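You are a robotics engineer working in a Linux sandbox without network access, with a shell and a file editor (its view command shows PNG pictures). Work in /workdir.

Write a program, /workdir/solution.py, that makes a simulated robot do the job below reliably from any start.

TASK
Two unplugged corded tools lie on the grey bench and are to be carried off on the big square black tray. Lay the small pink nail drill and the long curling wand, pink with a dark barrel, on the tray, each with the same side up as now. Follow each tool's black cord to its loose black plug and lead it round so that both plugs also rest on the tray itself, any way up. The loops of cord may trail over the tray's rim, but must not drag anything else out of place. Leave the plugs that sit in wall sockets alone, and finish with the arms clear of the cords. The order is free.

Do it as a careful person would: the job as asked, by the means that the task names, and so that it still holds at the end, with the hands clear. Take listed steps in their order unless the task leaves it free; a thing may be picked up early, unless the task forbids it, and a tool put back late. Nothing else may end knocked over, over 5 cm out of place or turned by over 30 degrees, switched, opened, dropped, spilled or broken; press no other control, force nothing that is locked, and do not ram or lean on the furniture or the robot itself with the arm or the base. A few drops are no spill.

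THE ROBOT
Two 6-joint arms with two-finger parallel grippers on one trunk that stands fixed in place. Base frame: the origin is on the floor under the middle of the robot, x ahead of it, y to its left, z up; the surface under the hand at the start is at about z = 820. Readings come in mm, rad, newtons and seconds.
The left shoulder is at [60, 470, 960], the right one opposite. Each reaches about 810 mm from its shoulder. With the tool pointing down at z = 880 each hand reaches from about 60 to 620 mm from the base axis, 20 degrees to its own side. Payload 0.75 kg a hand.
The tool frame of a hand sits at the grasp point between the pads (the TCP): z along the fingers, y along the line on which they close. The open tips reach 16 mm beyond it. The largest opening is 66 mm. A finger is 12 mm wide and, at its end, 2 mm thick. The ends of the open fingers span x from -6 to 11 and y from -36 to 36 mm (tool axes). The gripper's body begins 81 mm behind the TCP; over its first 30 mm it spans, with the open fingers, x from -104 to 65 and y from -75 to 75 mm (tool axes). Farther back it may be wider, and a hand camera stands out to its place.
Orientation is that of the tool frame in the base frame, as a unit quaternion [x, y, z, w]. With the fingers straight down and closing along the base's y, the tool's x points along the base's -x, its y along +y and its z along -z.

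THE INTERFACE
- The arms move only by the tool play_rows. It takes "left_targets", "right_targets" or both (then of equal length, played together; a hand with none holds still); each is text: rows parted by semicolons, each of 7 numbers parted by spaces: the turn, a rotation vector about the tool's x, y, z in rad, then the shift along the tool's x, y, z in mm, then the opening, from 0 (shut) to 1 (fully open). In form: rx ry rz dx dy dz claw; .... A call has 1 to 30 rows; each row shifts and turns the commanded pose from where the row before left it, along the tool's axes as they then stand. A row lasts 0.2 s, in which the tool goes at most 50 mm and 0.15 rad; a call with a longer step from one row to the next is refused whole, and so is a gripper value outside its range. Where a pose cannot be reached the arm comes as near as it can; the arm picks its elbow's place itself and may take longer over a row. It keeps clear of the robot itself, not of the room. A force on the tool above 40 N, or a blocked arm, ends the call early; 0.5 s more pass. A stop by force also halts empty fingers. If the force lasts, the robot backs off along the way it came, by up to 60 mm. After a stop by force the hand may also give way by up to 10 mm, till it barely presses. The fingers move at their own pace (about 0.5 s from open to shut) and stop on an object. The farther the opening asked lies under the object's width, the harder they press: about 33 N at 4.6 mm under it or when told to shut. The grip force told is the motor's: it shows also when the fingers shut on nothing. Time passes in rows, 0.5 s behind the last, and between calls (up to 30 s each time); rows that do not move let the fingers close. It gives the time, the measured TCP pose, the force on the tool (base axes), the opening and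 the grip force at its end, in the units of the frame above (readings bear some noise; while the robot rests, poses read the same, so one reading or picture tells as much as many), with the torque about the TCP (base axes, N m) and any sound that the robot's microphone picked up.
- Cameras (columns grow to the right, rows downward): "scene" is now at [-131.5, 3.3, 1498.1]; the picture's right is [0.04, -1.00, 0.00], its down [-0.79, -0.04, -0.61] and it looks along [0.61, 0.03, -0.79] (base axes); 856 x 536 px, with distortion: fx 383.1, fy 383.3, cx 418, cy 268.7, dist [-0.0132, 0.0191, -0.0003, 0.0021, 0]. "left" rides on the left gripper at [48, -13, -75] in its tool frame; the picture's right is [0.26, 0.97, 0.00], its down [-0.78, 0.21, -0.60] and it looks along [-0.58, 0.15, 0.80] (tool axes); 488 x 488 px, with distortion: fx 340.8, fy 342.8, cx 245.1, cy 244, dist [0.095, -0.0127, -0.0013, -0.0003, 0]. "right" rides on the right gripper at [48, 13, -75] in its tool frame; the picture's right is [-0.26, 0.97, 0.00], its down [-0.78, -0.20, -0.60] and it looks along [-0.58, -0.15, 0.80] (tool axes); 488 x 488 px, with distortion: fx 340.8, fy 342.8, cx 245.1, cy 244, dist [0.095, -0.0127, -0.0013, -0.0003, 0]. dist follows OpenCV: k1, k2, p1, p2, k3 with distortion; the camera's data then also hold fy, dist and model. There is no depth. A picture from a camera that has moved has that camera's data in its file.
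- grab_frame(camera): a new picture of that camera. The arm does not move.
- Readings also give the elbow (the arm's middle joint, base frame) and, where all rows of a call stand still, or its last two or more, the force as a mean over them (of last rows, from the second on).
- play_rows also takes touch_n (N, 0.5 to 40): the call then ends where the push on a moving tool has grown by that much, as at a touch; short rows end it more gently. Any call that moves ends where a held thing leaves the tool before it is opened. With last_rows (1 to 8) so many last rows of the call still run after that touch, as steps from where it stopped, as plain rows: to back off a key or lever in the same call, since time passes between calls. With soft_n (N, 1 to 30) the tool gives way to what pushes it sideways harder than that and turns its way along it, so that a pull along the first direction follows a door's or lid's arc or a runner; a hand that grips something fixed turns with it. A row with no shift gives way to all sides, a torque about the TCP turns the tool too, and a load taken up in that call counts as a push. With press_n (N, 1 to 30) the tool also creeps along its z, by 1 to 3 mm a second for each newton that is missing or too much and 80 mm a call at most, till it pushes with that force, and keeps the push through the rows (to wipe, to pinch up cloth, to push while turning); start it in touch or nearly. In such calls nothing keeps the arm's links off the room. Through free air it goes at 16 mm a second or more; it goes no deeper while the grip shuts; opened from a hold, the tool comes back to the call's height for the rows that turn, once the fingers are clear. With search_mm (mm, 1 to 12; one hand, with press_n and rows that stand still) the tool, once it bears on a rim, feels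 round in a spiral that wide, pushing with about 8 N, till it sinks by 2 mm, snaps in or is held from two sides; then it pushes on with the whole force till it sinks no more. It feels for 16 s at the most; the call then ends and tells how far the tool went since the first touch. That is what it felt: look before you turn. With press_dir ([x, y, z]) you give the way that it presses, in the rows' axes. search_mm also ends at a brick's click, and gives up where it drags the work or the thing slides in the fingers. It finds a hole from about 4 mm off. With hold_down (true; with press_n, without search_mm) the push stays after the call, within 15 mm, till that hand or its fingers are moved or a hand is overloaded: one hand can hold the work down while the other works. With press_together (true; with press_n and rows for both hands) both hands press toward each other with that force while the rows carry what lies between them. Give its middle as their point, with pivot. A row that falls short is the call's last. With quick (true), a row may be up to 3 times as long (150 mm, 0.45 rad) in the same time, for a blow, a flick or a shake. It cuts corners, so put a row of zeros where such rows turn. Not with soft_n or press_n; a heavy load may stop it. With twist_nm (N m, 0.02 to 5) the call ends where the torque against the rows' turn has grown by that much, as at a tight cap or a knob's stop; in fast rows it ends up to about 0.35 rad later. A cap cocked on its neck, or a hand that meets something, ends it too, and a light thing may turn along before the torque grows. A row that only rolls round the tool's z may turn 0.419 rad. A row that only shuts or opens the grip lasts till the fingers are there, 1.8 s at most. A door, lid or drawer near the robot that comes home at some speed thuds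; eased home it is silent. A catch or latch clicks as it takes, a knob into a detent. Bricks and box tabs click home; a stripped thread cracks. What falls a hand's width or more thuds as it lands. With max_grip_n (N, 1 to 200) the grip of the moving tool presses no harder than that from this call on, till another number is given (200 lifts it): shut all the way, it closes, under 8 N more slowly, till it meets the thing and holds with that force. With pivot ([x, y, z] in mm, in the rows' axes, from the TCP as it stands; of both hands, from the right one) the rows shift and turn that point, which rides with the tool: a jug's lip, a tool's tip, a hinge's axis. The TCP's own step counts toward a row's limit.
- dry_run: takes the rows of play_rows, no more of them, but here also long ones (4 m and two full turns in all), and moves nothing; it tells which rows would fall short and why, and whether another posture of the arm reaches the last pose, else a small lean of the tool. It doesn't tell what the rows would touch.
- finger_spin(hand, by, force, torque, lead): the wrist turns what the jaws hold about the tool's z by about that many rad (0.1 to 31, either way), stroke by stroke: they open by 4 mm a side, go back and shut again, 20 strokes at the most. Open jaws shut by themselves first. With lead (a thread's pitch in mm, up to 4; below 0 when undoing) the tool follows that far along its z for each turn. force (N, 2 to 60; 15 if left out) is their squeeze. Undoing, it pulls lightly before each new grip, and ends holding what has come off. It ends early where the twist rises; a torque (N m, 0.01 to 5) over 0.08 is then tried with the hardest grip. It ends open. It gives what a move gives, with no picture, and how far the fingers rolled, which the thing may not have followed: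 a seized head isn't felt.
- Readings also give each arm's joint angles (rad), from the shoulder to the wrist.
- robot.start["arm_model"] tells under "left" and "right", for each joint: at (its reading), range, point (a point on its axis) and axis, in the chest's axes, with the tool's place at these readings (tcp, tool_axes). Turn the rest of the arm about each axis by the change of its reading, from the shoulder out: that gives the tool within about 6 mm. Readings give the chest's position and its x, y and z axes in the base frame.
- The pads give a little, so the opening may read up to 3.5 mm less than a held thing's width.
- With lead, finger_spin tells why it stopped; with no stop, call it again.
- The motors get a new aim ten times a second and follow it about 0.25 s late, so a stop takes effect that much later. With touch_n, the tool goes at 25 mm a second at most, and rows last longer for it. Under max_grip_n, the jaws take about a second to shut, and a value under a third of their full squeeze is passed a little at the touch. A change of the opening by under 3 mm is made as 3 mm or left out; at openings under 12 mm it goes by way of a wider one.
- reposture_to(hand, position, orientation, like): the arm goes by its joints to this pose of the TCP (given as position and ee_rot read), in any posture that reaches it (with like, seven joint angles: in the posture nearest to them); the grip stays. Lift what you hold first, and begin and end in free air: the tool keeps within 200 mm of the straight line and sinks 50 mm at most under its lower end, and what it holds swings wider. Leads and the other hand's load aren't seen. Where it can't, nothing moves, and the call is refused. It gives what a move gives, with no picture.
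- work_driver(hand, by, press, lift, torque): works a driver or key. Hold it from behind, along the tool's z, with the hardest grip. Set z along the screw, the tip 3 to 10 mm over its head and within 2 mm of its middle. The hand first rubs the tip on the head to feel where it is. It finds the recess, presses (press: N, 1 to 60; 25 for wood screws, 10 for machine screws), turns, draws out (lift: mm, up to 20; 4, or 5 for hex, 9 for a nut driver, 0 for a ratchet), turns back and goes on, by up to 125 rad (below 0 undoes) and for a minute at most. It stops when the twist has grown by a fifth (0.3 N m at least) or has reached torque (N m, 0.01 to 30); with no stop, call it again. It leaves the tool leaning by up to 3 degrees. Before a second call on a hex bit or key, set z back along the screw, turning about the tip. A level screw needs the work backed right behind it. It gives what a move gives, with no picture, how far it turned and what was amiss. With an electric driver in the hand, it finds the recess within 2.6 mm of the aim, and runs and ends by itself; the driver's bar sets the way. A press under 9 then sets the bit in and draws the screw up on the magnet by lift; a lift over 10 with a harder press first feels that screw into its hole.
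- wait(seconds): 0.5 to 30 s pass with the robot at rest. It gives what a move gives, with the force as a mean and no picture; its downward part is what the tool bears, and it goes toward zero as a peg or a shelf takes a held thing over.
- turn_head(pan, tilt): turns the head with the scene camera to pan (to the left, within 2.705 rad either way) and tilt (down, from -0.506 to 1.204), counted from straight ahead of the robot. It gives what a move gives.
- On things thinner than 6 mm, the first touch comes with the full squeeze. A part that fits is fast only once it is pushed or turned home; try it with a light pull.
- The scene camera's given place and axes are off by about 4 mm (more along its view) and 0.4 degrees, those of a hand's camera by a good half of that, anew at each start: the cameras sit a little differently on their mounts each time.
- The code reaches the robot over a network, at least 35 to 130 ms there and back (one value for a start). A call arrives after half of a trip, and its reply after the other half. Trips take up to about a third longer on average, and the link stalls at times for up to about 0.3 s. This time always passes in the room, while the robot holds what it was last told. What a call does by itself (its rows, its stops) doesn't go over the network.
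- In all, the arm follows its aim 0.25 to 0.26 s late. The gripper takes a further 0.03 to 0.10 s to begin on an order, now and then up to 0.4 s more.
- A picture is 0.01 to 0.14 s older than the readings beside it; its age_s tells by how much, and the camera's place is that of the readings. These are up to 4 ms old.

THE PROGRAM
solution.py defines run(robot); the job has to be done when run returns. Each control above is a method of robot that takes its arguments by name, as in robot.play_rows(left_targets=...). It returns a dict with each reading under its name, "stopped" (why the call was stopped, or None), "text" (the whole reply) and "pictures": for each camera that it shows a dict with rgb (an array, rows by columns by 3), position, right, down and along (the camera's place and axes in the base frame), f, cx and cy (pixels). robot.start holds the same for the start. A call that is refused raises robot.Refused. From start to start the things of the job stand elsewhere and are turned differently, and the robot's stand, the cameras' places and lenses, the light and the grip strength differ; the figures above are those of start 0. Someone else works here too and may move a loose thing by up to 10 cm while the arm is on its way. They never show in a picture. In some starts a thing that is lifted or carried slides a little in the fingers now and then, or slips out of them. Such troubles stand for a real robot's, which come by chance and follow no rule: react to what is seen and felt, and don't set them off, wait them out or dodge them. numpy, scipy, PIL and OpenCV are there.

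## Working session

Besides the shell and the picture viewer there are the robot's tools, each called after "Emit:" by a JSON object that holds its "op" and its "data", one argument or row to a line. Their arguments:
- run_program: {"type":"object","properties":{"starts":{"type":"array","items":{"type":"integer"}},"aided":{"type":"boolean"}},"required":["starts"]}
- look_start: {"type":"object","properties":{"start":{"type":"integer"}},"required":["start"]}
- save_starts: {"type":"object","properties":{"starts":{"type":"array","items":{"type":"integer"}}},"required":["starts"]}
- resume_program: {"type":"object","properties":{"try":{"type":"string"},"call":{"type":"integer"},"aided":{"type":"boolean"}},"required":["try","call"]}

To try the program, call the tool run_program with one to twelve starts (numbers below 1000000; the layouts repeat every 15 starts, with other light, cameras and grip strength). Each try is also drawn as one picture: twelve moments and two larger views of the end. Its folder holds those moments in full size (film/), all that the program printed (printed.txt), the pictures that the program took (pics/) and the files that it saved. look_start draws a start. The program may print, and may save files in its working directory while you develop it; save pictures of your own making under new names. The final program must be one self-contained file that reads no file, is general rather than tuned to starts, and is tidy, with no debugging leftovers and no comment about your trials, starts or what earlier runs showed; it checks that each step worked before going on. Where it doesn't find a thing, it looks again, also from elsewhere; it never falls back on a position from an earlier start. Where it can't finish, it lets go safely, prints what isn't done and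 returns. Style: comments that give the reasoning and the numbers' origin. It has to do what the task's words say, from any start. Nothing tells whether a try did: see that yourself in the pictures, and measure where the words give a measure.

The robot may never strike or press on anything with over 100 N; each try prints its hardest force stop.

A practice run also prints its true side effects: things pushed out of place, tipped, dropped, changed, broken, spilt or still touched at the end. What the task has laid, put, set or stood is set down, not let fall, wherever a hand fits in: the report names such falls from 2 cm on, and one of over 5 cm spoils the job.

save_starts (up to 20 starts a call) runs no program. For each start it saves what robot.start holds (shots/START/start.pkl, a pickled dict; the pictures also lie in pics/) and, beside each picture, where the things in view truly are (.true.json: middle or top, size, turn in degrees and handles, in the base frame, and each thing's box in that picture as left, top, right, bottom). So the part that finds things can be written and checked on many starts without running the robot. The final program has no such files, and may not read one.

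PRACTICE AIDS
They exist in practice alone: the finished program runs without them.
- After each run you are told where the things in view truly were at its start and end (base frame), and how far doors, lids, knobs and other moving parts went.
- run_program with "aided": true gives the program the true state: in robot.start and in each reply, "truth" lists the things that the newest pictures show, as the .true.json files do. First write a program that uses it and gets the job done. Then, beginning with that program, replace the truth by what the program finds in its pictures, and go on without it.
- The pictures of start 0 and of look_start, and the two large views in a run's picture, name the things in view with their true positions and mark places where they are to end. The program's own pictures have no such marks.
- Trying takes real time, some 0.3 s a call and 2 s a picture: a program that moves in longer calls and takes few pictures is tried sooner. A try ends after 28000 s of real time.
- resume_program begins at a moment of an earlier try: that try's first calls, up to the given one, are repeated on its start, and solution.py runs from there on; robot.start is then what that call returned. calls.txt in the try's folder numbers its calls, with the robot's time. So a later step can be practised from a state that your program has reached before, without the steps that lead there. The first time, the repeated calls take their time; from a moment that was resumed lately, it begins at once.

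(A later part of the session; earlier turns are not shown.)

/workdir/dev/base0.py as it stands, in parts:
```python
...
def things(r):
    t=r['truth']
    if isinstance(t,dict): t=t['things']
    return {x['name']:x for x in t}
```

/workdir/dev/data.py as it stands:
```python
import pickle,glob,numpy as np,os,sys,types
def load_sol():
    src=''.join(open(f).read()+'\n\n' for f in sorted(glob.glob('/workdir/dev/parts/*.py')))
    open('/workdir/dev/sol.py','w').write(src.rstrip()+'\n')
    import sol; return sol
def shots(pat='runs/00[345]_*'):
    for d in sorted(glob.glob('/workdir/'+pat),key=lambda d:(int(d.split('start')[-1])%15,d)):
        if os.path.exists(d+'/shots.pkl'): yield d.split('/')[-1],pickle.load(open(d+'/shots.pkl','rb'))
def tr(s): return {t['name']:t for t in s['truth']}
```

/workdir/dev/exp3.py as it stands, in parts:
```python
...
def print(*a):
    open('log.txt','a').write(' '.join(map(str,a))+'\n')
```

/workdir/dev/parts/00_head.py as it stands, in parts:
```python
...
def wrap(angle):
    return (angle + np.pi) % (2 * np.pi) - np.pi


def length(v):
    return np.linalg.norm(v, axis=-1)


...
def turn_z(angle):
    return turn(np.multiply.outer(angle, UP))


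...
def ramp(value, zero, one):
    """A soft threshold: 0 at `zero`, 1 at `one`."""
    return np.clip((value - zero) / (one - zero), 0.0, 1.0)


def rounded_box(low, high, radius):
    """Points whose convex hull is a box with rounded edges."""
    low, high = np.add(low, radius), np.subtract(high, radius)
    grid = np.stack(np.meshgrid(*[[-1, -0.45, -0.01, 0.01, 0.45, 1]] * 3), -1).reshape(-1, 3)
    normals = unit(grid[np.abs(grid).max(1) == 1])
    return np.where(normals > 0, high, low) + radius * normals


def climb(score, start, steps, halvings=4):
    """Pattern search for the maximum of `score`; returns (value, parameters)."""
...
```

View /workdir/view/o.png

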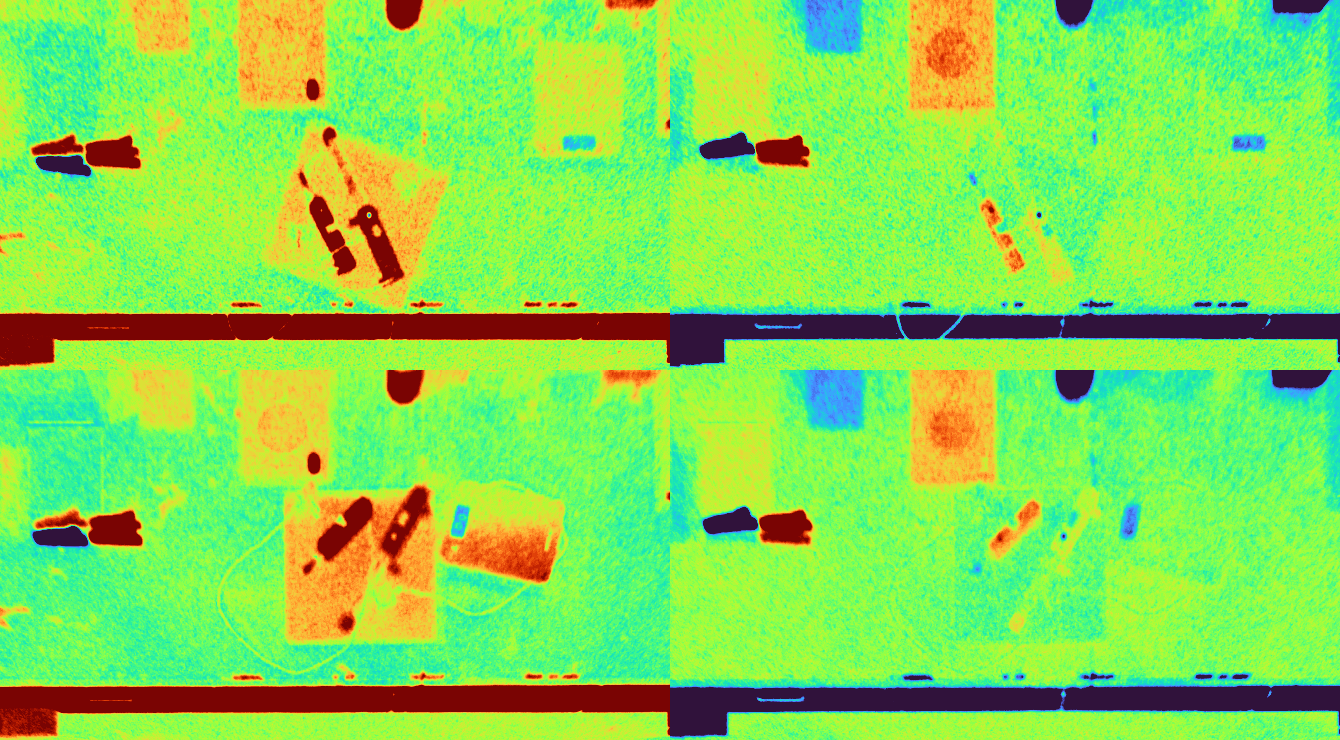

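```bash
cd /workdir; cat > dev/parts/10_things.py <<'E'
# ---------------------------------------------------------------- the things

class Shape:
    """A thing's measures. Its frame sits in the middle of the part that is gripped,
    with x pointing away from the cord and z up."""

    def __init__(self, size, rounding, rest, anchor, outline, grasps, weight):
        self.size = np.array(size, float)
        self.body = rounded_box(-self.size / 2, self.size / 2, rounding)
        self.rest = rest                            # the frame's height over its support
        self.anchor = np.array([anchor, 0.0, 0.0])  # where the cord begins
        self.discs = np.array(outline, float)       # the footprint as discs: x, y, radius
        self.grasps = grasps                        # places along x for the fingers, with a cost
        self.weight = weight                        # in mm of cord that weigh as much


# Measured on the things. The fingers keep off the rocker switches, which sit on top
# near the middle of both bodies, and take the tools near their centres of mass.
DRILL = Shape((130, 28, 28), 10, 14, -65,
              [(-52, 0, 21), (-26, 0, 15), (0, 0, 15), (26, 0, 15), (52, 0, 15),
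               (74, 0, 9), (92, 0, 6), (110, 0, 6)], [(-10, 0.0)], 2500)
WAND = Shape((140, 34, 34), 10, 25, -70,
             [(-57, -11, 13), (-57, 11, 13), (-30, 0, 18), (0, 0, 18), (30, 0, 18), (55, 0, 18),
              (70, -22, 10), (70, 22, 10), (85, 0, 13), (110, 0, 13), (135, 0, 13),
              (162, 0, 13), (190, 0, 13), (217, 0, 15)], [(38, 0.0), (20, 1.0)], 5000)
PLUG = Shape((40, 36, 26), 5, 30, -36, [(0, 0, 26), (-28, 0, 8)], [(0, 0.0)], 500)

WAND_BARREL = rounded_box((66, -12.5, -12.5), (220, 12.5, 12.5), 11)
WAND_TIP = rounded_box((212, -12.5, -12.5), (230, 12.5, 12.5), 8)
PLUG_SLEEVE = rounded_box((-37, -5.5, -5.5), (-15, 5.5, 5.5), 4)
TRAY_BOX = rounded_box((-TRAY_HALF, -TRAY_HALF, 0), (TRAY_HALF, TRAY_HALF, TRAY_RIM - BENCH_Z), 4)


class Pose:
    """A place, a heading of the x axis and a roll about it."""

    def __init__(self, position, yaw, roll=0.0):
        self.position, self.yaw, self.roll = np.array(position, float), float(yaw), float(roll)
        cy, sy, cr, sr = np.cos(yaw), np.sin(yaw), np.cos(roll), np.sin(roll)
        self.axes = np.array([[cy, -sy * cr, sy * sr], [sy, cy * cr, -cy * sr], [0, sr, cr]])

    def place(self, points):
        return np.asarray(points, float) @ self.axes.T + self.position

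    def local(self, points):
        return (points - self.position) @ self.axes
E
cat > dev/parts/20_view.py <<'E'
# ---------------------------------------------------------------- pictures

CELL = 2.0      # of the bench map: a little under one pixel of the head camera
MAP_X = np.arange(40.0, 920.0, CELL)
MAP_Y = np.arange(-800.0, 800.0, CELL)
GRID = np.stack(np.meshgrid(MAP_X, MAP_Y, [0.0], indexing="ij"), -1)[:, :, 0]


def cell_of(points):
    i = np.clip(((points[..., 0] - MAP_X[0]) / CELL + 0.5).astype(int), 0, len(MAP_X) - 1)
    j = np.clip(((points[..., 1] - MAP_Y[0]) / CELL + 0.5).astype(int), 0, len(MAP_Y) - 1)
    return i, j


def blur(image, sigma):
    return cv2.GaussianBlur(image.astype(np.float32), (0, 0), sigma)


def distance_to(mask):
    """For each map cell, the distance in mm to the nearest cell of the mask."""
    return cv2.distanceTransform((~mask).astype(np.uint8), cv2.DIST_L2, 5).clip(0, 1e4) * CELL


def grown(mask, radius):
    return distance_to(mask) <= radius


def opened(mask, radius):
    """The parts of a map mask into which a disc of this radius fits."""
    return grown(distance_to(~mask) > radius, radius)


class View:
    """One picture, with its colours measured against the bench's grey, which takes
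    out the light and the camera's colour cast."""

    def __init__(self, picture, bench_points, grey=None):
        self.lens = picture
        self.eye = np.array(picture["position"], float)
        self.axes = np.stack([picture["right"], picture["down"], picture["along"]], 1)
        rgb = picture["rgb"].astype(np.float32)
        self.shape = rgb.shape[:2]
        self.grey = self.bench_grey(rgb, bench_points, grey)
        rgb /= self.grey
        self.light = rgb.mean(2)
        self.red = blur(rgb[..., 0] - rgb[..., 1], 0.7)
        self.blue = blur(rgb[..., 2] - rgb[..., 1], 0.7)
        # Against the bench's 1.0, black plastic reads 0.2 to 0.45 and shadows from 0.65.
        self.dark = ramp(self.light, 0.68, 0.46)
        # Red over green is 0.15 on the wand, 0.28 on the drill and under 0.07 on stains.
        # Orange and brown lack blue; purple has too much of it.
        self.pink = (ramp(self.red, 0.05, 0.11) * ramp(self.light, 0.45, 0.7)
                     * ramp(self.blue, -0.09, -0.04) * ramp(self.blue - 0.5 * self.red, 0.05, 0.0))

    def bench_grey(self, rgb, points, known):
        """The median colour at places of bare bench; the known one if too few are in view."""
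        u, v = np.round(self.project(points)).astype(int).T
        seen = (u >= 0) & (v >= 0) & (u < self.shape[1]) & (v < self.shape[0])
        colours = rgb[v[seen], u[seen]]
        if known is None and len(colours) < 200:
            colours = rgb.reshape(-1, 3)
        level = np.percentile(colours[:, 1], 80) if known is None else known[1]
        colours = colours[colours[:, 1] > 0.6 * level]
        if len(colours) < 200 and known is not None:
            return known
        green = np.median(colours[:, 1])
        return (green * np.median(colours / colours[:, 1:2], 0)).astype(np.float32)

    def project(self, points):
        q = (points - self.eye) @ self.axes
        depth = np.maximum(q[..., 2], 5.0)
        x, y = q[..., 0] / depth, q[..., 1] / depth
        k1, k2, p1, p2, k3 = self.lens.get("dist", np.zeros(5))
        r2 = np.minimum(x * x + y * y, 3.0)     # the lens model holds only inside the picture
        gain = 1 + r2 * (k1 + r2 * (k2 + r2 * k3))
        u = x * gain + 2 * p1 * x * y + p2 * (r2 + 2 * x * x)
        v = y * gain + 2 * p2 * x * y + p1 * (r2 + 2 * y * y)
        return np.stack([self.lens["f"] * u + self.lens["cx"],
                         self.lens.get("fy", self.lens["f"]) * v + self.lens["cy"]], -1)

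    def at_height(self, points, z):
        """The points moved along their lines of sight to the height z."""
        ray = points - self.eye
        return self.eye + ray * ((z - self.eye[2]) / ray[..., 2])[..., None]

    def sample(self, image, points):
        """The image's values at a two-dimensional array of points."""
        return cv2.remap(image.astype(np.float32), self.project(points).astype(np.float32), None,
                         cv2.INTER_LINEAR)

    def from_above(self, image, z):
        """The image as a bench map, true for what lies at the height z."""
        return self.sample(image, GRID + z * UP)

    def cover(self, parts):
        """(window, share of each of its pixels) that these convex parts cover."""
        hulls = [cv2.convexHull(self.project(p).clip(-2e3, 3e3).astype(np.float32))[:, 0]
                 for p in parts]
        corners, limit = np.vstack(hulls), np.array(self.shape[::-1])
        low = np.clip(np.floor(corners.min(0)) - 1, 0, limit - 1).astype(int)
        high = np.clip(np.ceil(corners.max(0)) + 2, low + 1, limit).astype(int)
        width, height = high - low
        fine = 6 if width * height < 4000 else 3
        canvas = np.zeros((height * fine, width * fine), np.uint8)
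        for hull in hulls:
            fixed_point = (((hull - low + 0.5) * fine - 0.5) * 16).astype(np.int32)
            cv2.fillConvexPoly(canvas, fixed_point, 255, shift=4)
        share = cv2.resize(canvas, (width, height), interpolation=cv2.INTER_AREA) / np.float32(255)
        return (slice(low[1], high[1]), slice(low[0], high[0])), share

    def mask(self, parts):
        image = np.zeros(self.shape, np.float32)
        window, share = self.cover(parts)
        image[window] = share
        return image

    def overlap(self, vote, parts):
        """The sum of the pixels' votes, for or against, inside the parts' silhouette."""
        window, share = self.cover(parts)
        return float((vote[window] * share).sum())
E
cat > dev/parts/30_find.py <<'E'
# ---------------------------------------------------------------- finding the tray and the tools

def find_front_edge(view):
    """The x of the bench's front edge: where, coming from the robot, grey takes over."""
    plain = (view.light > 0.72) & (np.abs(view.red) < 0.1) & (np.abs(view.blue) < 0.1)
    share = view.from_above(plain, BENCH_Z)[:, np.abs(MAP_Y) < 450].mean(1)
    return MAP_X[np.argmax(ndimage.median_filter(share, 9) > 0.4)] + 3.0


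def find_tray(view):
    """The tray's pose, or None: a square that is dark just inside its rim and not outside."""
    dark = view.from_above(view.dark, TRAY_RIM - 5)[::2, ::2]
    span = np.arange(-240.0, 241.0, 2 * CELL)
    offsets = np.stack(np.meshgrid(span, span, [0.0], indexing="ij"), -1)[:, :, 0]
    best = (0.0, 0.0, 0.0, 0.0)
    for yaw in np.radians(np.arange(-45, 45, 3)):
        reach = np.abs(offsets @ turn_z(yaw)).max(-1) - TRAY_HALF
        inside, outside = (reach > -22) & (reach < -4), (reach > 4) & (reach < 22)
        score = cv2.filter2D(dark, -1, inside / inside.sum() - outside / outside.sum())
        i, j = np.unravel_index(score.argmax(), score.shape)
        best = max(best, (score[i, j], MAP_X[2 * i], MAP_Y[2 * j], yaw))
    if best[0] < 0.55:      # two sides of any other dark thing make 0.5
        return None
    vote = (2 * view.dark - 1) * (1 - view.pink)
    _, (x, y, yaw) = climb(
        lambda p: view.overlap(vote, [Pose((p[0], p[1], BENCH_Z), p[2]).place(TRAY_BOX)]),
        best[1:], (3, 3, 0.02))
    return Pose((x, y, BENCH_Z), yaw)


def tool_likeness(view, shape, pink, centres, yaw):
    """How well a tool with this heading matches at each centre; about 1 for the tool."""
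    def mean(image, xs, ys, z=0.0):
        offsets = np.array([(x, y, z) for x in xs for y in ys], float) @ turn_z(yaw).T
        return view.sample(image, centres[:, None] + offsets).mean(1)

    half = shape.size[0] / 2
    spine = np.linspace(8 - half, half - 8, 9)
    score = (mean(pink, spine, (-8, 0, 8)) - 0.5 * mean(pink, spine, (-30, 30))
             - 0.3 * mean(pink, (-half - 14, half + 18), (-5, 5)))
    depth = mean(view.red, spine, (-4, 4))
    if shape is WAND:
        return (score + 0.5 * (mean(view.dark, range(100, 200, 20), (-5, 5)) - 1)
                + 0.4 * (mean(pink, (218, 224), (-4, 4)) - 0.6) - 4 * np.maximum(depth - 0.16, 0))
    brown_bit = ramp(mean(view.red - view.blue, (101, 106, 111), (0,)), 0.06, 0.2)
    return score + 0.25 * brown_bit - 4 * np.maximum(0.17 - depth, 0)


def fit_tool(view, shape, vote, start, free_height):
    """Fit the silhouette of a tool's pink parts. Returns the pose and the share of
    the silhouette that is pink."""
    parts = [shape.body, WAND_TIP] if shape is WAND else [shape.body]
    area = view.mask([start.place(p) for p in parts]).sum()

    def score(p):
        pose = Pose(p[:3], p[3])
        # The height is known to some 6 mm; the silhouette's size may correct that.
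        doubt = 0.01 * area * ((p[2] - start.position[2]) / 6) ** 2
        return view.overlap(vote, [pose.place(part) for part in parts]) - doubt

    _, p = climb(score, (*start.position, start.yaw), (4, 4, 3 * free_height, 0.04))
    pose = Pose(p[:3], p[3])
    placed = [pose.place(part) for part in parts]
    seen = max(view.overlap(vote != 0, placed), 0.4 * area, 1.0)
    return pose, view.overlap(vote > 0, placed) / seen


def find_tool(view, shape, tray, pink):
    """A tool's pose from the head camera, or None."""
    z = BENCH_Z + shape.rest
    core = blur(view.from_above(pink, z), 2.5) > 0.3
    core[(MAP_X < 150) | (MAP_X > 820)] = False
    centres = GRID[::2, ::2][core[::2, ::2]] + z * UP
    if not len(centres):
        return None
    yaws = np.radians(np.arange(-180, 180, 3))
    scores = np.array([tool_likeness(view, shape, pink, centres, yaw) for yaw in yaws])
    k, n = np.unravel_index(scores.argmax(), scores.shape)
    note("likeness", scores[k, n], scores[np.abs(wrap(yaws - yaws[k])) > 1].max(), scores[:, length(centres - centres[n]) > 60].max(initial=0))  #DEV
    if scores[k, n] < 0.5:
        return None
    centre = centres[n]
    if np.abs(tray.local(centre)[:2]).max() < TRAY_HALF:
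        centre = view.at_height(centre, TRAY_FLOOR + shape.rest)
    return fit_tool(view, shape, 2 * pink - 0.9, Pose(centre, yaws[k]), False)[0]
E
cat > dev/parts/99_dev.py <<'E'
#DEV-BEGIN
LOG = []
def note(*a):
    np.set_printoptions(precision=2, suppress=True, linewidth=200)
    LOG.append(' '.join('%.2f' % x if isinstance(x, (float, np.floating)) else str(x) for x in a))
    if SAVE: open('log.txt', 'a').write(LOG[-1] + '\n')
SAVE = False
#DEV-END
E
cat > dev/t1.py <<'E'
from data import *
import time
m=load_sol()
B=m.GRID[110:330:4,130:670:4].reshape(-1,3)+820*m.UP
for d,S in shots('runs/00[45]_*'):
  sc=[s for s in S if s['cam']=='scene' and not s['tag'].startswith('over')]
  for s in (sc[0],sc[-1]):
    T=tr(s);t=time.time();m.LOG.clear()
    v=m.View(s['pic'],B);tray=m.find_tray(v)
    w=m.find_tool(v,m.WAND,tray,v.pink)
    dr=m.find_tool(v,m.DRILL,tray,v.pink*(1-v.mask([w.place(m.WAND.body)])))
    def e(p,c,y,per=360): return '%5.1f %5.1f %5.1f |'%(*(p[0]-c)[:2],(np.degrees(p[1])-y+per/2)%per-per/2)
    te=tray.position-T['serving tray']['centre']
    print(d[4:].ljust(8),m.find_front_edge(v),e((tray.position,tray.yaw),T['serving tray']['centre'],T['serving tray']['yaw'],90),e((w.place([80,0,0])-te,w.yaw),T['curling wand']['centre'],T['curling wand']['yaw']-90),e((dr.place([8.5,0,0])-te,dr.yaw),T['nail drill']['centre'],T['nail drill']['yaw']) if dr else None,[l[9:] for l in m.LOG],round(time.time()-t,1))
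E
python3 dev/t1.py
```

```text
start0   211.0   6.6   4.2   0.3 |   3.9   1.3  -0.3 |  -1.6   0.4   0.1 | ['1.07 0.54 0.37', '1.18 0.94 0.85'] 2.1
start0   211.0   6.4   5.1   0.1 |   3.4  -0.7   0.0 |  13.5  -0.7  11.6 | ['1.01 0.53 0.53', '1.19 1.07 1.07'] 2.1
start1   199.0  -5.5  -6.5   0.0 |   3.3   1.5   0.6 |  -2.1  -0.9   0.3 | ['1.04 0.31 0.31', '1.23 1.00 0.95'] 2.1
start1   199.0  -4.5  -8.2   0.0 |   1.3   0.5   0.1 |   1.2   2.6   0.9 | ['1.11 0.53 0.53', '0.97 0.93 0.93'] 1.9
start2   207.0   5.5   0.4  -0.6 |  -4.0  -3.5  -0.6 |   1.8   3.0   0.7 | ['1.13 0.39 0.39', '1.22 1.04 1.04'] 2.1
start2   207.0   5.8   0.0  -0.9 |   2.8   2.5  -0.1 |  -0.2   2.3  -0.7 | ['0.92 0.43 0.49', '1.18 1.04 1.04'] 2.0
start3   229.0  -7.0  -1.4  -0.6 |   2.7  -0.1   0.6 |   1.1   2.4   0.9 | ['1.08 0.45 0.45', '1.18 0.99 1.01'] 1.8
start3   229.0  -7.5  -1.5  -0.3 |   2.3  -0.3  -0.6 |   1.0   1.3   1.0 | ['1.09 0.61 0.61', '1.23 0.98 0.99'] 1.8
start4   241.0   3.5   5.8   0.6 |  -8.0   6.0   0.7 |   0.6  -1.4  -0.4 | ['1.03 0.59 0.31', '1.09 0.99 0.99'] 2.4
start4   241.0   3.5   5.0  -0.7 |  -0.2   3.0   1.0 |  13.6   1.0   8.1 | ['0.98 0.44 0.42', '1.22 0.99 0.70'] 1.9
start19  237.0   1.2  -0.5   0.6 |   0.7  -0.7   0.4 |   0.8   2.3  -0.4 | ['1.05 0.60 0.31', '1.05 1.01 1.01'] 1.8
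start19  237.0   1.2  -0.5  -0.4 |   1.5   1.4   0.3 |   6.6   3.5   2.0 | ['0.97 0.52 0.61', '0.97 0.83 0.89'] 1.8
start5   239.0   4.2  -0.9   0.3 |   0.2  -1.5   0.1 |  -0.4   2.9   1.0 | ['1.05 0.53 0.38', '1.10 1.02 1.02'] 2.2
start5   239.0   4.6  -0.1   0.6 |   2.3   0.3   0.1 | 161.2 444.4  47.7 | ['1.05 0.68 0.52', '1.04 0.97 0.98'] 1.9
start6   229.0 -74.5  -6.5   0.1 |  61.3   4.5   0.6 |  64.6   1.8  -0.1 | ['0.99 0.22 0.20', '1.18 0.98 0.98'] 1.7
start6   229.0 -74.5  -6.4  -0.1 |  65.7   3.6   0.1 |  66.5   3.5  -0.1 | ['1.04 0.65 0.58', '1.17 0.97 0.97'] 1.9
start7   231.0  -4.9  -5.4   0.0 |   2.3   2.5  -0.1 |  -2.8  -1.0   0.1 | ['0.97 0.61 0.39', '1.20 1.04 1.04'] 1.9
start7   233.0  -5.0  -4.6   0.1 |   2.1   1.7   0.0 |   5.0   0.9   3.4 | ['0.97 0.62 0.62', '1.16 1.04 1.04'] 1.7
start8   213.0  12.0  -9.5   0.0 |   2.0  -0.0  -0.4 |  -1.7   5.2  -1.2 | ['1.06 0.35 0.25', '1.06 0.99 0.99'] 2.0
start8   213.0  11.5  -7.2   0.6 |   3.3   0.3  -0.3 |   5.3   1.5   1.9 | ['1.10 0.37 0.42', '1.03 0.98 0.98'] 1.9
start10  235.0  -1.5   1.9  -0.1 |   1.3  -0.0  -0.1 |   2.9   4.0   0.4 | ['1.11 0.27 0.27', '1.17 1.01 1.01'] 1.8
start10  235.0  -1.9   2.0   0.1 |   1.3  -0.5   0.1 |   0.5   0.3  -0.1 | ['0.98 0.64 0.64', '1.13 1.01 1.01'] 1.8
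start11  203.0   0.2   0.6   0.1 |   3.3   0.3   0.4 |  -0.6   0.8   1.0 | ['1.06 0.38 0.38', '1.15 0.99 1.03'] 1.6
start11  203.0  -0.1   0.8  -0.4 |   0.7   0.8   0.9 |   4.7   2.1   3.0 | ['1.09 0.31 0.41', '1.23 0.99 1.00'] 1.8
start12  233.0  -3.5  -2.6   0.0 |  -3.5   1.0  -1.6 |  -0.0   0.2  -0.1 | ['0.77 0.66 0.35', '1.16 0.91 0.90'] 1.8
start12  233.0  -2.9  -3.1  -0.9 |  -1.4   1.3   0.6 |   9.9   2.6   8.6 | ['1.06 0.61 0.61', '1.21 1.00 0.99'] 1.5
start13  209.0   5.4  -4.6   0.3 |   3.9  -2.5  -0.0 |  -1.6   1.6   0.7 | ['1.08 0.36 0.36', '1.16 1.03 1.03'] 1.8
start13  209.0   5.4  -4.2   0.3 |   0.9   1.9   0.0 |  -0.9   1.2   1.1 | ['1.11 0.51 0.49', '1.21 1.03 1.03'] 1.5
start14  235.0  -0.1  -3.2   0.0 |   3.7  -0.4   0.6 |  -2.2   0.9   1.1 | ['1.07 0.49 0.49', '1.20 1.00 1.02'] 1.7
start14  235.0  -1.8  -4.0  -0.6 |   3.2   1.1  -0.4 |   2.1   2.2   0.6 | ['1.07 0.53 0.53', '1.17 1.01 1.02'] 1.8
```

```bash
cd /workdir && ls -la . dev dev/parts && cat dev/parts/*.py
```

```text
.:
total 40
drwxr-xr-x  8 agent agent 4096 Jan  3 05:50 .
drwxr-xr-x 22 root  root  4096 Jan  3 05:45 ..
drwxr-xr-x  3 agent agent 4096 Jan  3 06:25 dev
drwxr-xr-x  2 agent agent 4096 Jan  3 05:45 pics
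drwxr-xr-x 20 agent agent 4096 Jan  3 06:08 runs
drwxr-xr-x 17 agent agent 4096 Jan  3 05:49 shots
-rw-r--r--  1 agent agent 7188 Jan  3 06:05 solution.py
drwxr-xr-x  3 agent agent 4096 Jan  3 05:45 start0
drwxr-xr-x  2 agent agent 4096 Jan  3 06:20 view

dev:
total 80
drwxr-xr-x 3 agent agent  4096 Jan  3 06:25 .
drwxr-xr-x 8 agent agent  4096 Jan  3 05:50 ..
-rw-r--r-- 1 agent agent  3072 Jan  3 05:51 base0.py
-rw-r--r-- 1 agent agent  1602 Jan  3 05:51 camerr.py
-rw-r--r-- 1 agent agent  1352 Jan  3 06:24 col.py
-rw-r--r-- 1 agent agent   889 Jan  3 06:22 crop.py
-rw-r--r-- 1 agent agent   526 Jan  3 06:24 data.py
-rw-r--r-- 1 agent agent  3980 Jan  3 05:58 exp2.py
-rw-r--r-- 1 agent agent  4116 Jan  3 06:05 exp3.py
-rw-r--r-- 1 agent agent   868 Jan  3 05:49 mont.py
-rw-r--r-- 1 agent agent  1245 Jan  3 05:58 over.py
drwxr-xr-x 2 agent agent  4096 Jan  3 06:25 parts
-rw-r--r-- 1 agent agent   916 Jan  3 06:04 seq.py
-rw-r--r-- 1 agent agent   671 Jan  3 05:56 sheet.py
-rw-r--r-- 1 agent agent 15941 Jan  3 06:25 sol.py
-rw-r--r-- 1 agent agent   960 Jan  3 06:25 t1.py

dev/parts:
total 36
drwxr-xr-x 2 agent agent 4096 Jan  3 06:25 .
drwxr-xr-x 3 agent agent 4096 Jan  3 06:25 ..
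-rw-r--r-- 1 agent agent 3224 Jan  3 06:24 00_head.py
-rw-r--r-- 1 agent agent 2501 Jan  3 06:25 10_things.py
-rw-r--r-- 1 agent agent 5606 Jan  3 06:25 20_view.py
-rw-r--r-- 1 agent agent 4324 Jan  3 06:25 30_find.py
-rw-r--r-- 1 agent agent  278 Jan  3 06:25 99_dev.py
"""Lay a nail drill, a curling wand and their two plugs on the black tray.

The program works in rounds. It parks the arms, surveys the bench with the head
camera and traces each cord from its tool to its plug. It then tries out many ways
of carrying the next thing on a model of the cord, and takes the one that drags
nothing and leaves the loop on the bench. The hand camera guides each grasp. The
next survey checks the result, and whatever is not on the tray is taken again.

Units are mm, rad and N; places are in the base frame.
"""
import cv2
import numpy as np
from scipy import ndimage
from scipy.spatial.transform import Rotation

UP = np.array([0.0, 0.0, 1.0])
BENCH_Z = 820.0                 # given with the task
TRAY_HALF = 150.0               # the tray is 300 mm square,
TRAY_INNER = 145.0              # with a rim about 5 mm thick
TRAY_FLOOR = BENCH_Z + 4.0
TRAY_RIM = BENCH_Z + 14.0
CORD_RADIUS = 3.5
CORD_LENGTH = 840.0             # from the tool's rear end to the plug's sleeve


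# ---------------------------------------------------------------- geometry

def wrap(angle):
    return (angle + np.pi) % (2 * np.pi) - np.pi


def length(v):
    return np.linalg.norm(v, axis=-1)


def unit(v):
    return v / np.maximum(length(v), 1e-9)[..., None]


def heading(v):
    return np.arctan2(v[..., 1], v[..., 0])


def along(angle):
    """The level unit vector(s) with this heading."""
    return np.stack([np.cos(angle), np.sin(angle), np.zeros_like(angle)], -1)


def turn(vector):
    """Rotation matrices for rotation vectors of any leading shape."""
    vector = np.asarray(vector, float)
    return Rotation.from_rotvec(vector.reshape(-1, 3)).as_matrix().reshape(vector.shape + (3,))


def turn_z(angle):
    return turn(np.multiply.outer(angle, UP))


def resample(line, count):
    """So many points, evenly spaced along a polyline."""
    run = np.r_[0, np.cumsum(length(np.diff(line, axis=0)))]
    at = np.linspace(0, run[-1], count)
    return np.stack([np.interp(at, run, column) for column in line.T], -1)


def ramp(value, zero, one):
    """A soft threshold: 0 at `zero`, 1 at `one`."""
    return np.clip((value - zero) / (one - zero), 0.0, 1.0)


def rounded_box(low, high, radius):
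    """Points whose convex hull is a box with rounded edges."""
    low, high = np.add(low, radius), np.subtract(high, radius)
    grid = np.stack(np.meshgrid(*[[-1, -0.45, -0.01, 0.01, 0.45, 1]] * 3), -1).reshape(-1, 3)
    normals = unit(grid[np.abs(grid).max(1) == 1])
    return np.where(normals > 0, high, low) + radius * normals


def climb(score, start, steps, halvings=4):
    """Pattern search for the maximum of `score`; returns (value, parameters)."""
    best, steps = np.array(start, float), np.array(steps, float)
    value = score(best)
    for _ in range(halvings):
        for _ in range(12):
            before = value
            for move in np.diag(steps)[steps > 0]:
                for trial in (best + move, best - move):
                    result = score(trial)
                    if result > value:
                        value, best = result, trial
                        break
            if value == before:
                break
        steps /= 2
    return value, best
# ---------------------------------------------------------------- the things

class Shape:
    """A thing's measures. Its frame sits in the middle of the part that is gripped,
    with x pointing away from the cord and z up."""

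    def __init__(self, size, rounding, rest, anchor, outline, grasps, weight):
        self.size = np.array(size, float)
        self.body = rounded_box(-self.size / 2, self.size / 2, rounding)
        self.rest = rest                            # the frame's height over its support
        self.anchor = np.array([anchor, 0.0, 0.0])  # where the cord begins
        self.discs = np.array(outline, float)       # the footprint as discs: x, y, radius
        self.grasps = grasps                        # places along x for the fingers, with a cost
        self.weight = weight                        # in mm of cord that weigh as much


# Measured on the things. The fingers keep off the rocker switches, which sit on top
# near the middle of both bodies, and take the tools near their centres of mass.
DRILL = Shape((130, 28, 28), 10, 14, -65,
              [(-52, 0, 21), (-26, 0, 15), (0, 0, 15), (26, 0, 15), (52, 0, 15),
               (74, 0, 9), (92, 0, 6), (110, 0, 6)], [(-10, 0.0)], 2500)
WAND = Shape((140, 34, 34), 10, 25, -70,
             [(-57, -11, 13), (-57, 11, 13), (-30, 0, 18), (0, 0, 18), (30, 0, 18), (55, 0, 18),
              (70, -22, 10), (70, 22, 10), (85, 0, 13), (110, 0, 13), (135, 0, 13),
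              (162, 0, 13), (190, 0, 13), (217, 0, 15)], [(38, 0.0), (20, 1.0)], 5000)
PLUG = Shape((40, 36, 26), 5, 30, -36, [(0, 0, 26), (-28, 0, 8)], [(0, 0.0)], 500)

WAND_BARREL = rounded_box((66, -12.5, -12.5), (220, 12.5, 12.5), 11)
WAND_TIP = rounded_box((212, -12.5, -12.5), (230, 12.5, 12.5), 8)
PLUG_SLEEVE = rounded_box((-37, -5.5, -5.5), (-15, 5.5, 5.5), 4)
TRAY_BOX = rounded_box((-TRAY_HALF, -TRAY_HALF, 0), (TRAY_HALF, TRAY_HALF, TRAY_RIM - BENCH_Z), 4)


class Pose:
    """A place, a heading of the x axis and a roll about it."""

    def __init__(self, position, yaw, roll=0.0):
        self.position, self.yaw, self.roll = np.array(position, float), float(yaw), float(roll)
        cy, sy, cr, sr = np.cos(yaw), np.sin(yaw), np.cos(roll), np.sin(roll)
        self.axes = np.array([[cy, -sy * cr, sy * sr], [sy, cy * cr, -cy * sr], [0, sr, cr]])

    def place(self, points):
        return np.asarray(points, float) @ self.axes.T + self.position

    def local(self, points):
        return (points - self.position) @ self.axes
# ---------------------------------------------------------------- pictures

CELL = 2.0      # of the bench map: a little under one pixel of the head camera
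MAP_X = np.arange(40.0, 920.0, CELL)
MAP_Y = np.arange(-800.0, 800.0, CELL)
GRID = np.stack(np.meshgrid(MAP_X, MAP_Y, [0.0], indexing="ij"), -1)[:, :, 0]


def cell_of(points):
    i = np.clip(((points[..., 0] - MAP_X[0]) / CELL + 0.5).astype(int), 0, len(MAP_X) - 1)
    j = np.clip(((points[..., 1] - MAP_Y[0]) / CELL + 0.5).astype(int), 0, len(MAP_Y) - 1)
    return i, j


def blur(image, sigma):
    return cv2.GaussianBlur(image.astype(np.float32), (0, 0), sigma)


def distance_to(mask):
    """For each map cell, the distance in mm to the nearest cell of the mask."""
    return cv2.distanceTransform((~mask).astype(np.uint8), cv2.DIST_L2, 5).clip(0, 1e4) * CELL


def grown(mask, radius):
    return distance_to(mask) <= radius


def opened(mask, radius):
    """The parts of a map mask into which a disc of this radius fits."""
    return grown(distance_to(~mask) > radius, radius)


class View:
    """One picture, with its colours measured against the bench's grey, which takes
    out the light and the camera's colour cast."""

    def __init__(self, picture, bench_points, grey=None):
        self.lens = picture
        self.eye = np.array(picture["position"], float)
        self.axes = np.stack([picture["right"], picture["down"], picture["along"]], 1)
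        rgb = picture["rgb"].astype(np.float32)
        self.shape = rgb.shape[:2]
        self.grey = self.bench_grey(rgb, bench_points, grey)
        rgb /= self.grey
        self.light = rgb.mean(2)
        self.red = blur(rgb[..., 0] - rgb[..., 1], 0.7)
        self.blue = blur(rgb[..., 2] - rgb[..., 1], 0.7)
        # Against the bench's 1.0, black plastic reads 0.2 to 0.45 and shadows from 0.65.
        self.dark = ramp(self.light, 0.68, 0.46)
        # Red over green is 0.15 on the wand, 0.28 on the drill and under 0.07 on stains.
        # Orange and brown lack blue; purple has too much of it.
        self.pink = (ramp(self.red, 0.05, 0.11) * ramp(self.light, 0.45, 0.7)
                     * ramp(self.blue, -0.09, -0.04) * ramp(self.blue - 0.5 * self.red, 0.05, 0.0))

    def bench_grey(self, rgb, points, known):
        """The median colour at places of bare bench; the known one if too few are in view."""
        u, v = np.round(self.project(points)).astype(int).T
        seen = (u >= 0) & (v >= 0) & (u < self.shape[1]) & (v < self.shape[0])
        colours = rgb[v[seen], u[seen]]
        if known is None and len(colours) < 200:
            colours = rgb.reshape(-1, 3)
        level = np.percentile(colours[:, 1], 80) if known is None else known[1]
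        colours = colours[colours[:, 1] > 0.6 * level]
        if len(colours) < 200 and known is not None:
            return known
        green = np.median(colours[:, 1])
        return (green * np.median(colours / colours[:, 1:2], 0)).astype(np.float32)

    def project(self, points):
        q = (points - self.eye) @ self.axes
        depth = np.maximum(q[..., 2], 5.0)
        x, y = q[..., 0] / depth, q[..., 1] / depth
        k1, k2, p1, p2, k3 = self.lens.get("dist", np.zeros(5))
        r2 = np.minimum(x * x + y * y, 3.0)     # the lens model holds only inside the picture
        gain = 1 + r2 * (k1 + r2 * (k2 + r2 * k3))
        u = x * gain + 2 * p1 * x * y + p2 * (r2 + 2 * x * x)
        v = y * gain + 2 * p2 * x * y + p1 * (r2 + 2 * y * y)
        return np.stack([self.lens["f"] * u + self.lens["cx"],
                         self.lens.get("fy", self.lens["f"]) * v + self.lens["cy"]], -1)

    def at_height(self, points, z):
        """The points moved along their lines of sight to the height z."""
        ray = points - self.eye
        return self.eye + ray * ((z - self.eye[2]) / ray[..., 2])[..., None]

    def sample(self, image, points):
        """The image's values at a two-dimensional array of points."""
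        return cv2.remap(image.astype(np.float32), self.project(points).astype(np.float32), None,
                         cv2.INTER_LINEAR)

    def from_above(self, image, z):
        """The image as a bench map, true for what lies at the height z."""
        return self.sample(image, GRID + z * UP)

    def cover(self, parts):
        """(window, share of each of its pixels) that these convex parts cover."""
        hulls = [cv2.convexHull(self.project(p).clip(-2e3, 3e3).astype(np.float32))[:, 0]
                 for p in parts]
        corners, limit = np.vstack(hulls), np.array(self.shape[::-1])
        low = np.clip(np.floor(corners.min(0)) - 1, 0, limit - 1).astype(int)
        high = np.clip(np.ceil(corners.max(0)) + 2, low + 1, limit).astype(int)
        width, height = high - low
        fine = 6 if width * height < 4000 else 3
        canvas = np.zeros((height * fine, width * fine), np.uint8)
        for hull in hulls:
            fixed_point = (((hull - low + 0.5) * fine - 0.5) * 16).astype(np.int32)
            cv2.fillConvexPoly(canvas, fixed_point, 255, shift=4)
        share = cv2.resize(canvas, (width, height), interpolation=cv2.INTER_AREA) / np.float32(255)
        return (slice(low[1], high[1]), slice(low[0], high[0])), share

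    def mask(self, parts):
        image = np.zeros(self.shape, np.float32)
        window, share = self.cover(parts)
        image[window] = share
        return image

    def overlap(self, vote, parts):
        """The sum of the pixels' votes, for or against, inside the parts' silhouette."""
        window, share = self.cover(parts)
        return float((vote[window] * share).sum())
# ---------------------------------------------------------------- finding the tray and the tools

def find_front_edge(view):
    """The x of the bench's front edge: where, coming from the robot, grey takes over."""
    plain = (view.light > 0.72) & (np.abs(view.red) < 0.1) & (np.abs(view.blue) < 0.1)
    share = view.from_above(plain, BENCH_Z)[:, np.abs(MAP_Y) < 450].mean(1)
    return MAP_X[np.argmax(ndimage.median_filter(share, 9) > 0.4)] + 3.0


def find_tray(view):
    """The tray's pose, or None: a square that is dark just inside its rim and not outside."""
    dark = view.from_above(view.dark, TRAY_RIM - 5)[::2, ::2]
    span = np.arange(-240.0, 241.0, 2 * CELL)
    offsets = np.stack(np.meshgrid(span, span, [0.0], indexing="ij"), -1)[:, :, 0]
    best = (0.0, 0.0, 0.0, 0.0)
    for yaw in np.radians(np.arange(-45, 45, 3)):
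        reach = np.abs(offsets @ turn_z(yaw)).max(-1) - TRAY_HALF
        inside, outside = (reach > -22) & (reach < -4), (reach > 4) & (reach < 22)
        score = cv2.filter2D(dark, -1, inside / inside.sum() - outside / outside.sum())
        i, j = np.unravel_index(score.argmax(), score.shape)
        best = max(best, (score[i, j], MAP_X[2 * i], MAP_Y[2 * j], yaw))
    if best[0] < 0.55:      # two sides of any other dark thing make 0.5
        return None
    vote = (2 * view.dark - 1) * (1 - view.pink)
    _, (x, y, yaw) = climb(
        lambda p: view.overlap(vote, [Pose((p[0], p[1], BENCH_Z), p[2]).place(TRAY_BOX)]),
        best[1:], (3, 3, 0.02))
    return Pose((x, y, BENCH_Z), yaw)


def tool_likeness(view, shape, pink, centres, yaw):
    """How well a tool with this heading matches at each centre; about 1 for the tool."""
    def mean(image, xs, ys, z=0.0):
        offsets = np.array([(x, y, z) for x in xs for y in ys], float) @ turn_z(yaw).T
        return view.sample(image, centres[:, None] + offsets).mean(1)

    half = shape.size[0] / 2
    spine = np.linspace(8 - half, half - 8, 9)
    score = (mean(pink, spine, (-8, 0, 8)) - 0.5 * mean(pink, spine, (-30, 30))
             - 0.3 * mean(pink, (-half - 14, half + 18), (-5, 5)))
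    depth = mean(view.red, spine, (-4, 4))
    if shape is WAND:
        return (score + 0.5 * (mean(view.dark, range(100, 200, 20), (-5, 5)) - 1)
                + 0.4 * (mean(pink, (218, 224), (-4, 4)) - 0.6) - 4 * np.maximum(depth - 0.16, 0))
    brown_bit = ramp(mean(view.red - view.blue, (101, 106, 111), (0,)), 0.06, 0.2)
    return score + 0.25 * brown_bit - 4 * np.maximum(0.17 - depth, 0)


def fit_tool(view, shape, vote, start, free_height):
    """Fit the silhouette of a tool's pink parts. Returns the pose and the share of
    the silhouette that is pink."""
    parts = [shape.body, WAND_TIP] if shape is WAND else [shape.body]
    area = view.mask([start.place(p) for p in parts]).sum()

    def score(p):
        pose = Pose(p[:3], p[3])
        # The height is known to some 6 mm; the silhouette's size may correct that.
        doubt = 0.01 * area * ((p[2] - start.position[2]) / 6) ** 2
        return view.overlap(vote, [pose.place(part) for part in parts]) - doubt

    _, p = climb(score, (*start.position, start.yaw), (4, 4, 3 * free_height, 0.04))
    pose = Pose(p[:3], p[3])
    placed = [pose.place(part) for part in parts]
    seen = max(view.overlap(vote != 0, placed), 0.4 * area, 1.0)
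    return pose, view.overlap(vote > 0, placed) / seen


def find_tool(view, shape, tray, pink):
    """A tool's pose from the head camera, or None."""
    z = BENCH_Z + shape.rest
    core = blur(view.from_above(pink, z), 2.5) > 0.3
    core[(MAP_X < 150) | (MAP_X > 820)] = False
    centres = GRID[::2, ::2][core[::2, ::2]] + z * UP
    if not len(centres):
        return None
    yaws = np.radians(np.arange(-180, 180, 3))
    scores = np.array([tool_likeness(view, shape, pink, centres, yaw) for yaw in yaws])
    k, n = np.unravel_index(scores.argmax(), scores.shape)
    note("likeness", scores[k, n], scores[np.abs(wrap(yaws - yaws[k])) > 1].max(), scores[:, length(centres - centres[n]) > 60].max(initial=0))  #DEV
    if scores[k, n] < 0.5:
        return None
    centre = centres[n]
    if np.abs(tray.local(centre)[:2]).max() < TRAY_HALF:
        centre = view.at_height(centre, TRAY_FLOOR + shape.rest)
    return fit_tool(view, shape, 2 * pink - 0.9, Pose(centre, yaws[k]), False)[0]
#DEV-BEGIN
LOG = []
def note(*a):
    np.set_printoptions(precision=2, suppress=True, linewidth=200)
    LOG.append(' '.join('%.2f' % x if isinstance(x, (float, np.floating)) else str(x) for x in a))
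    if SAVE: open('log.txt', 'a').write(LOG[-1] + '\n')
SAVE = False
#DEV-END
```

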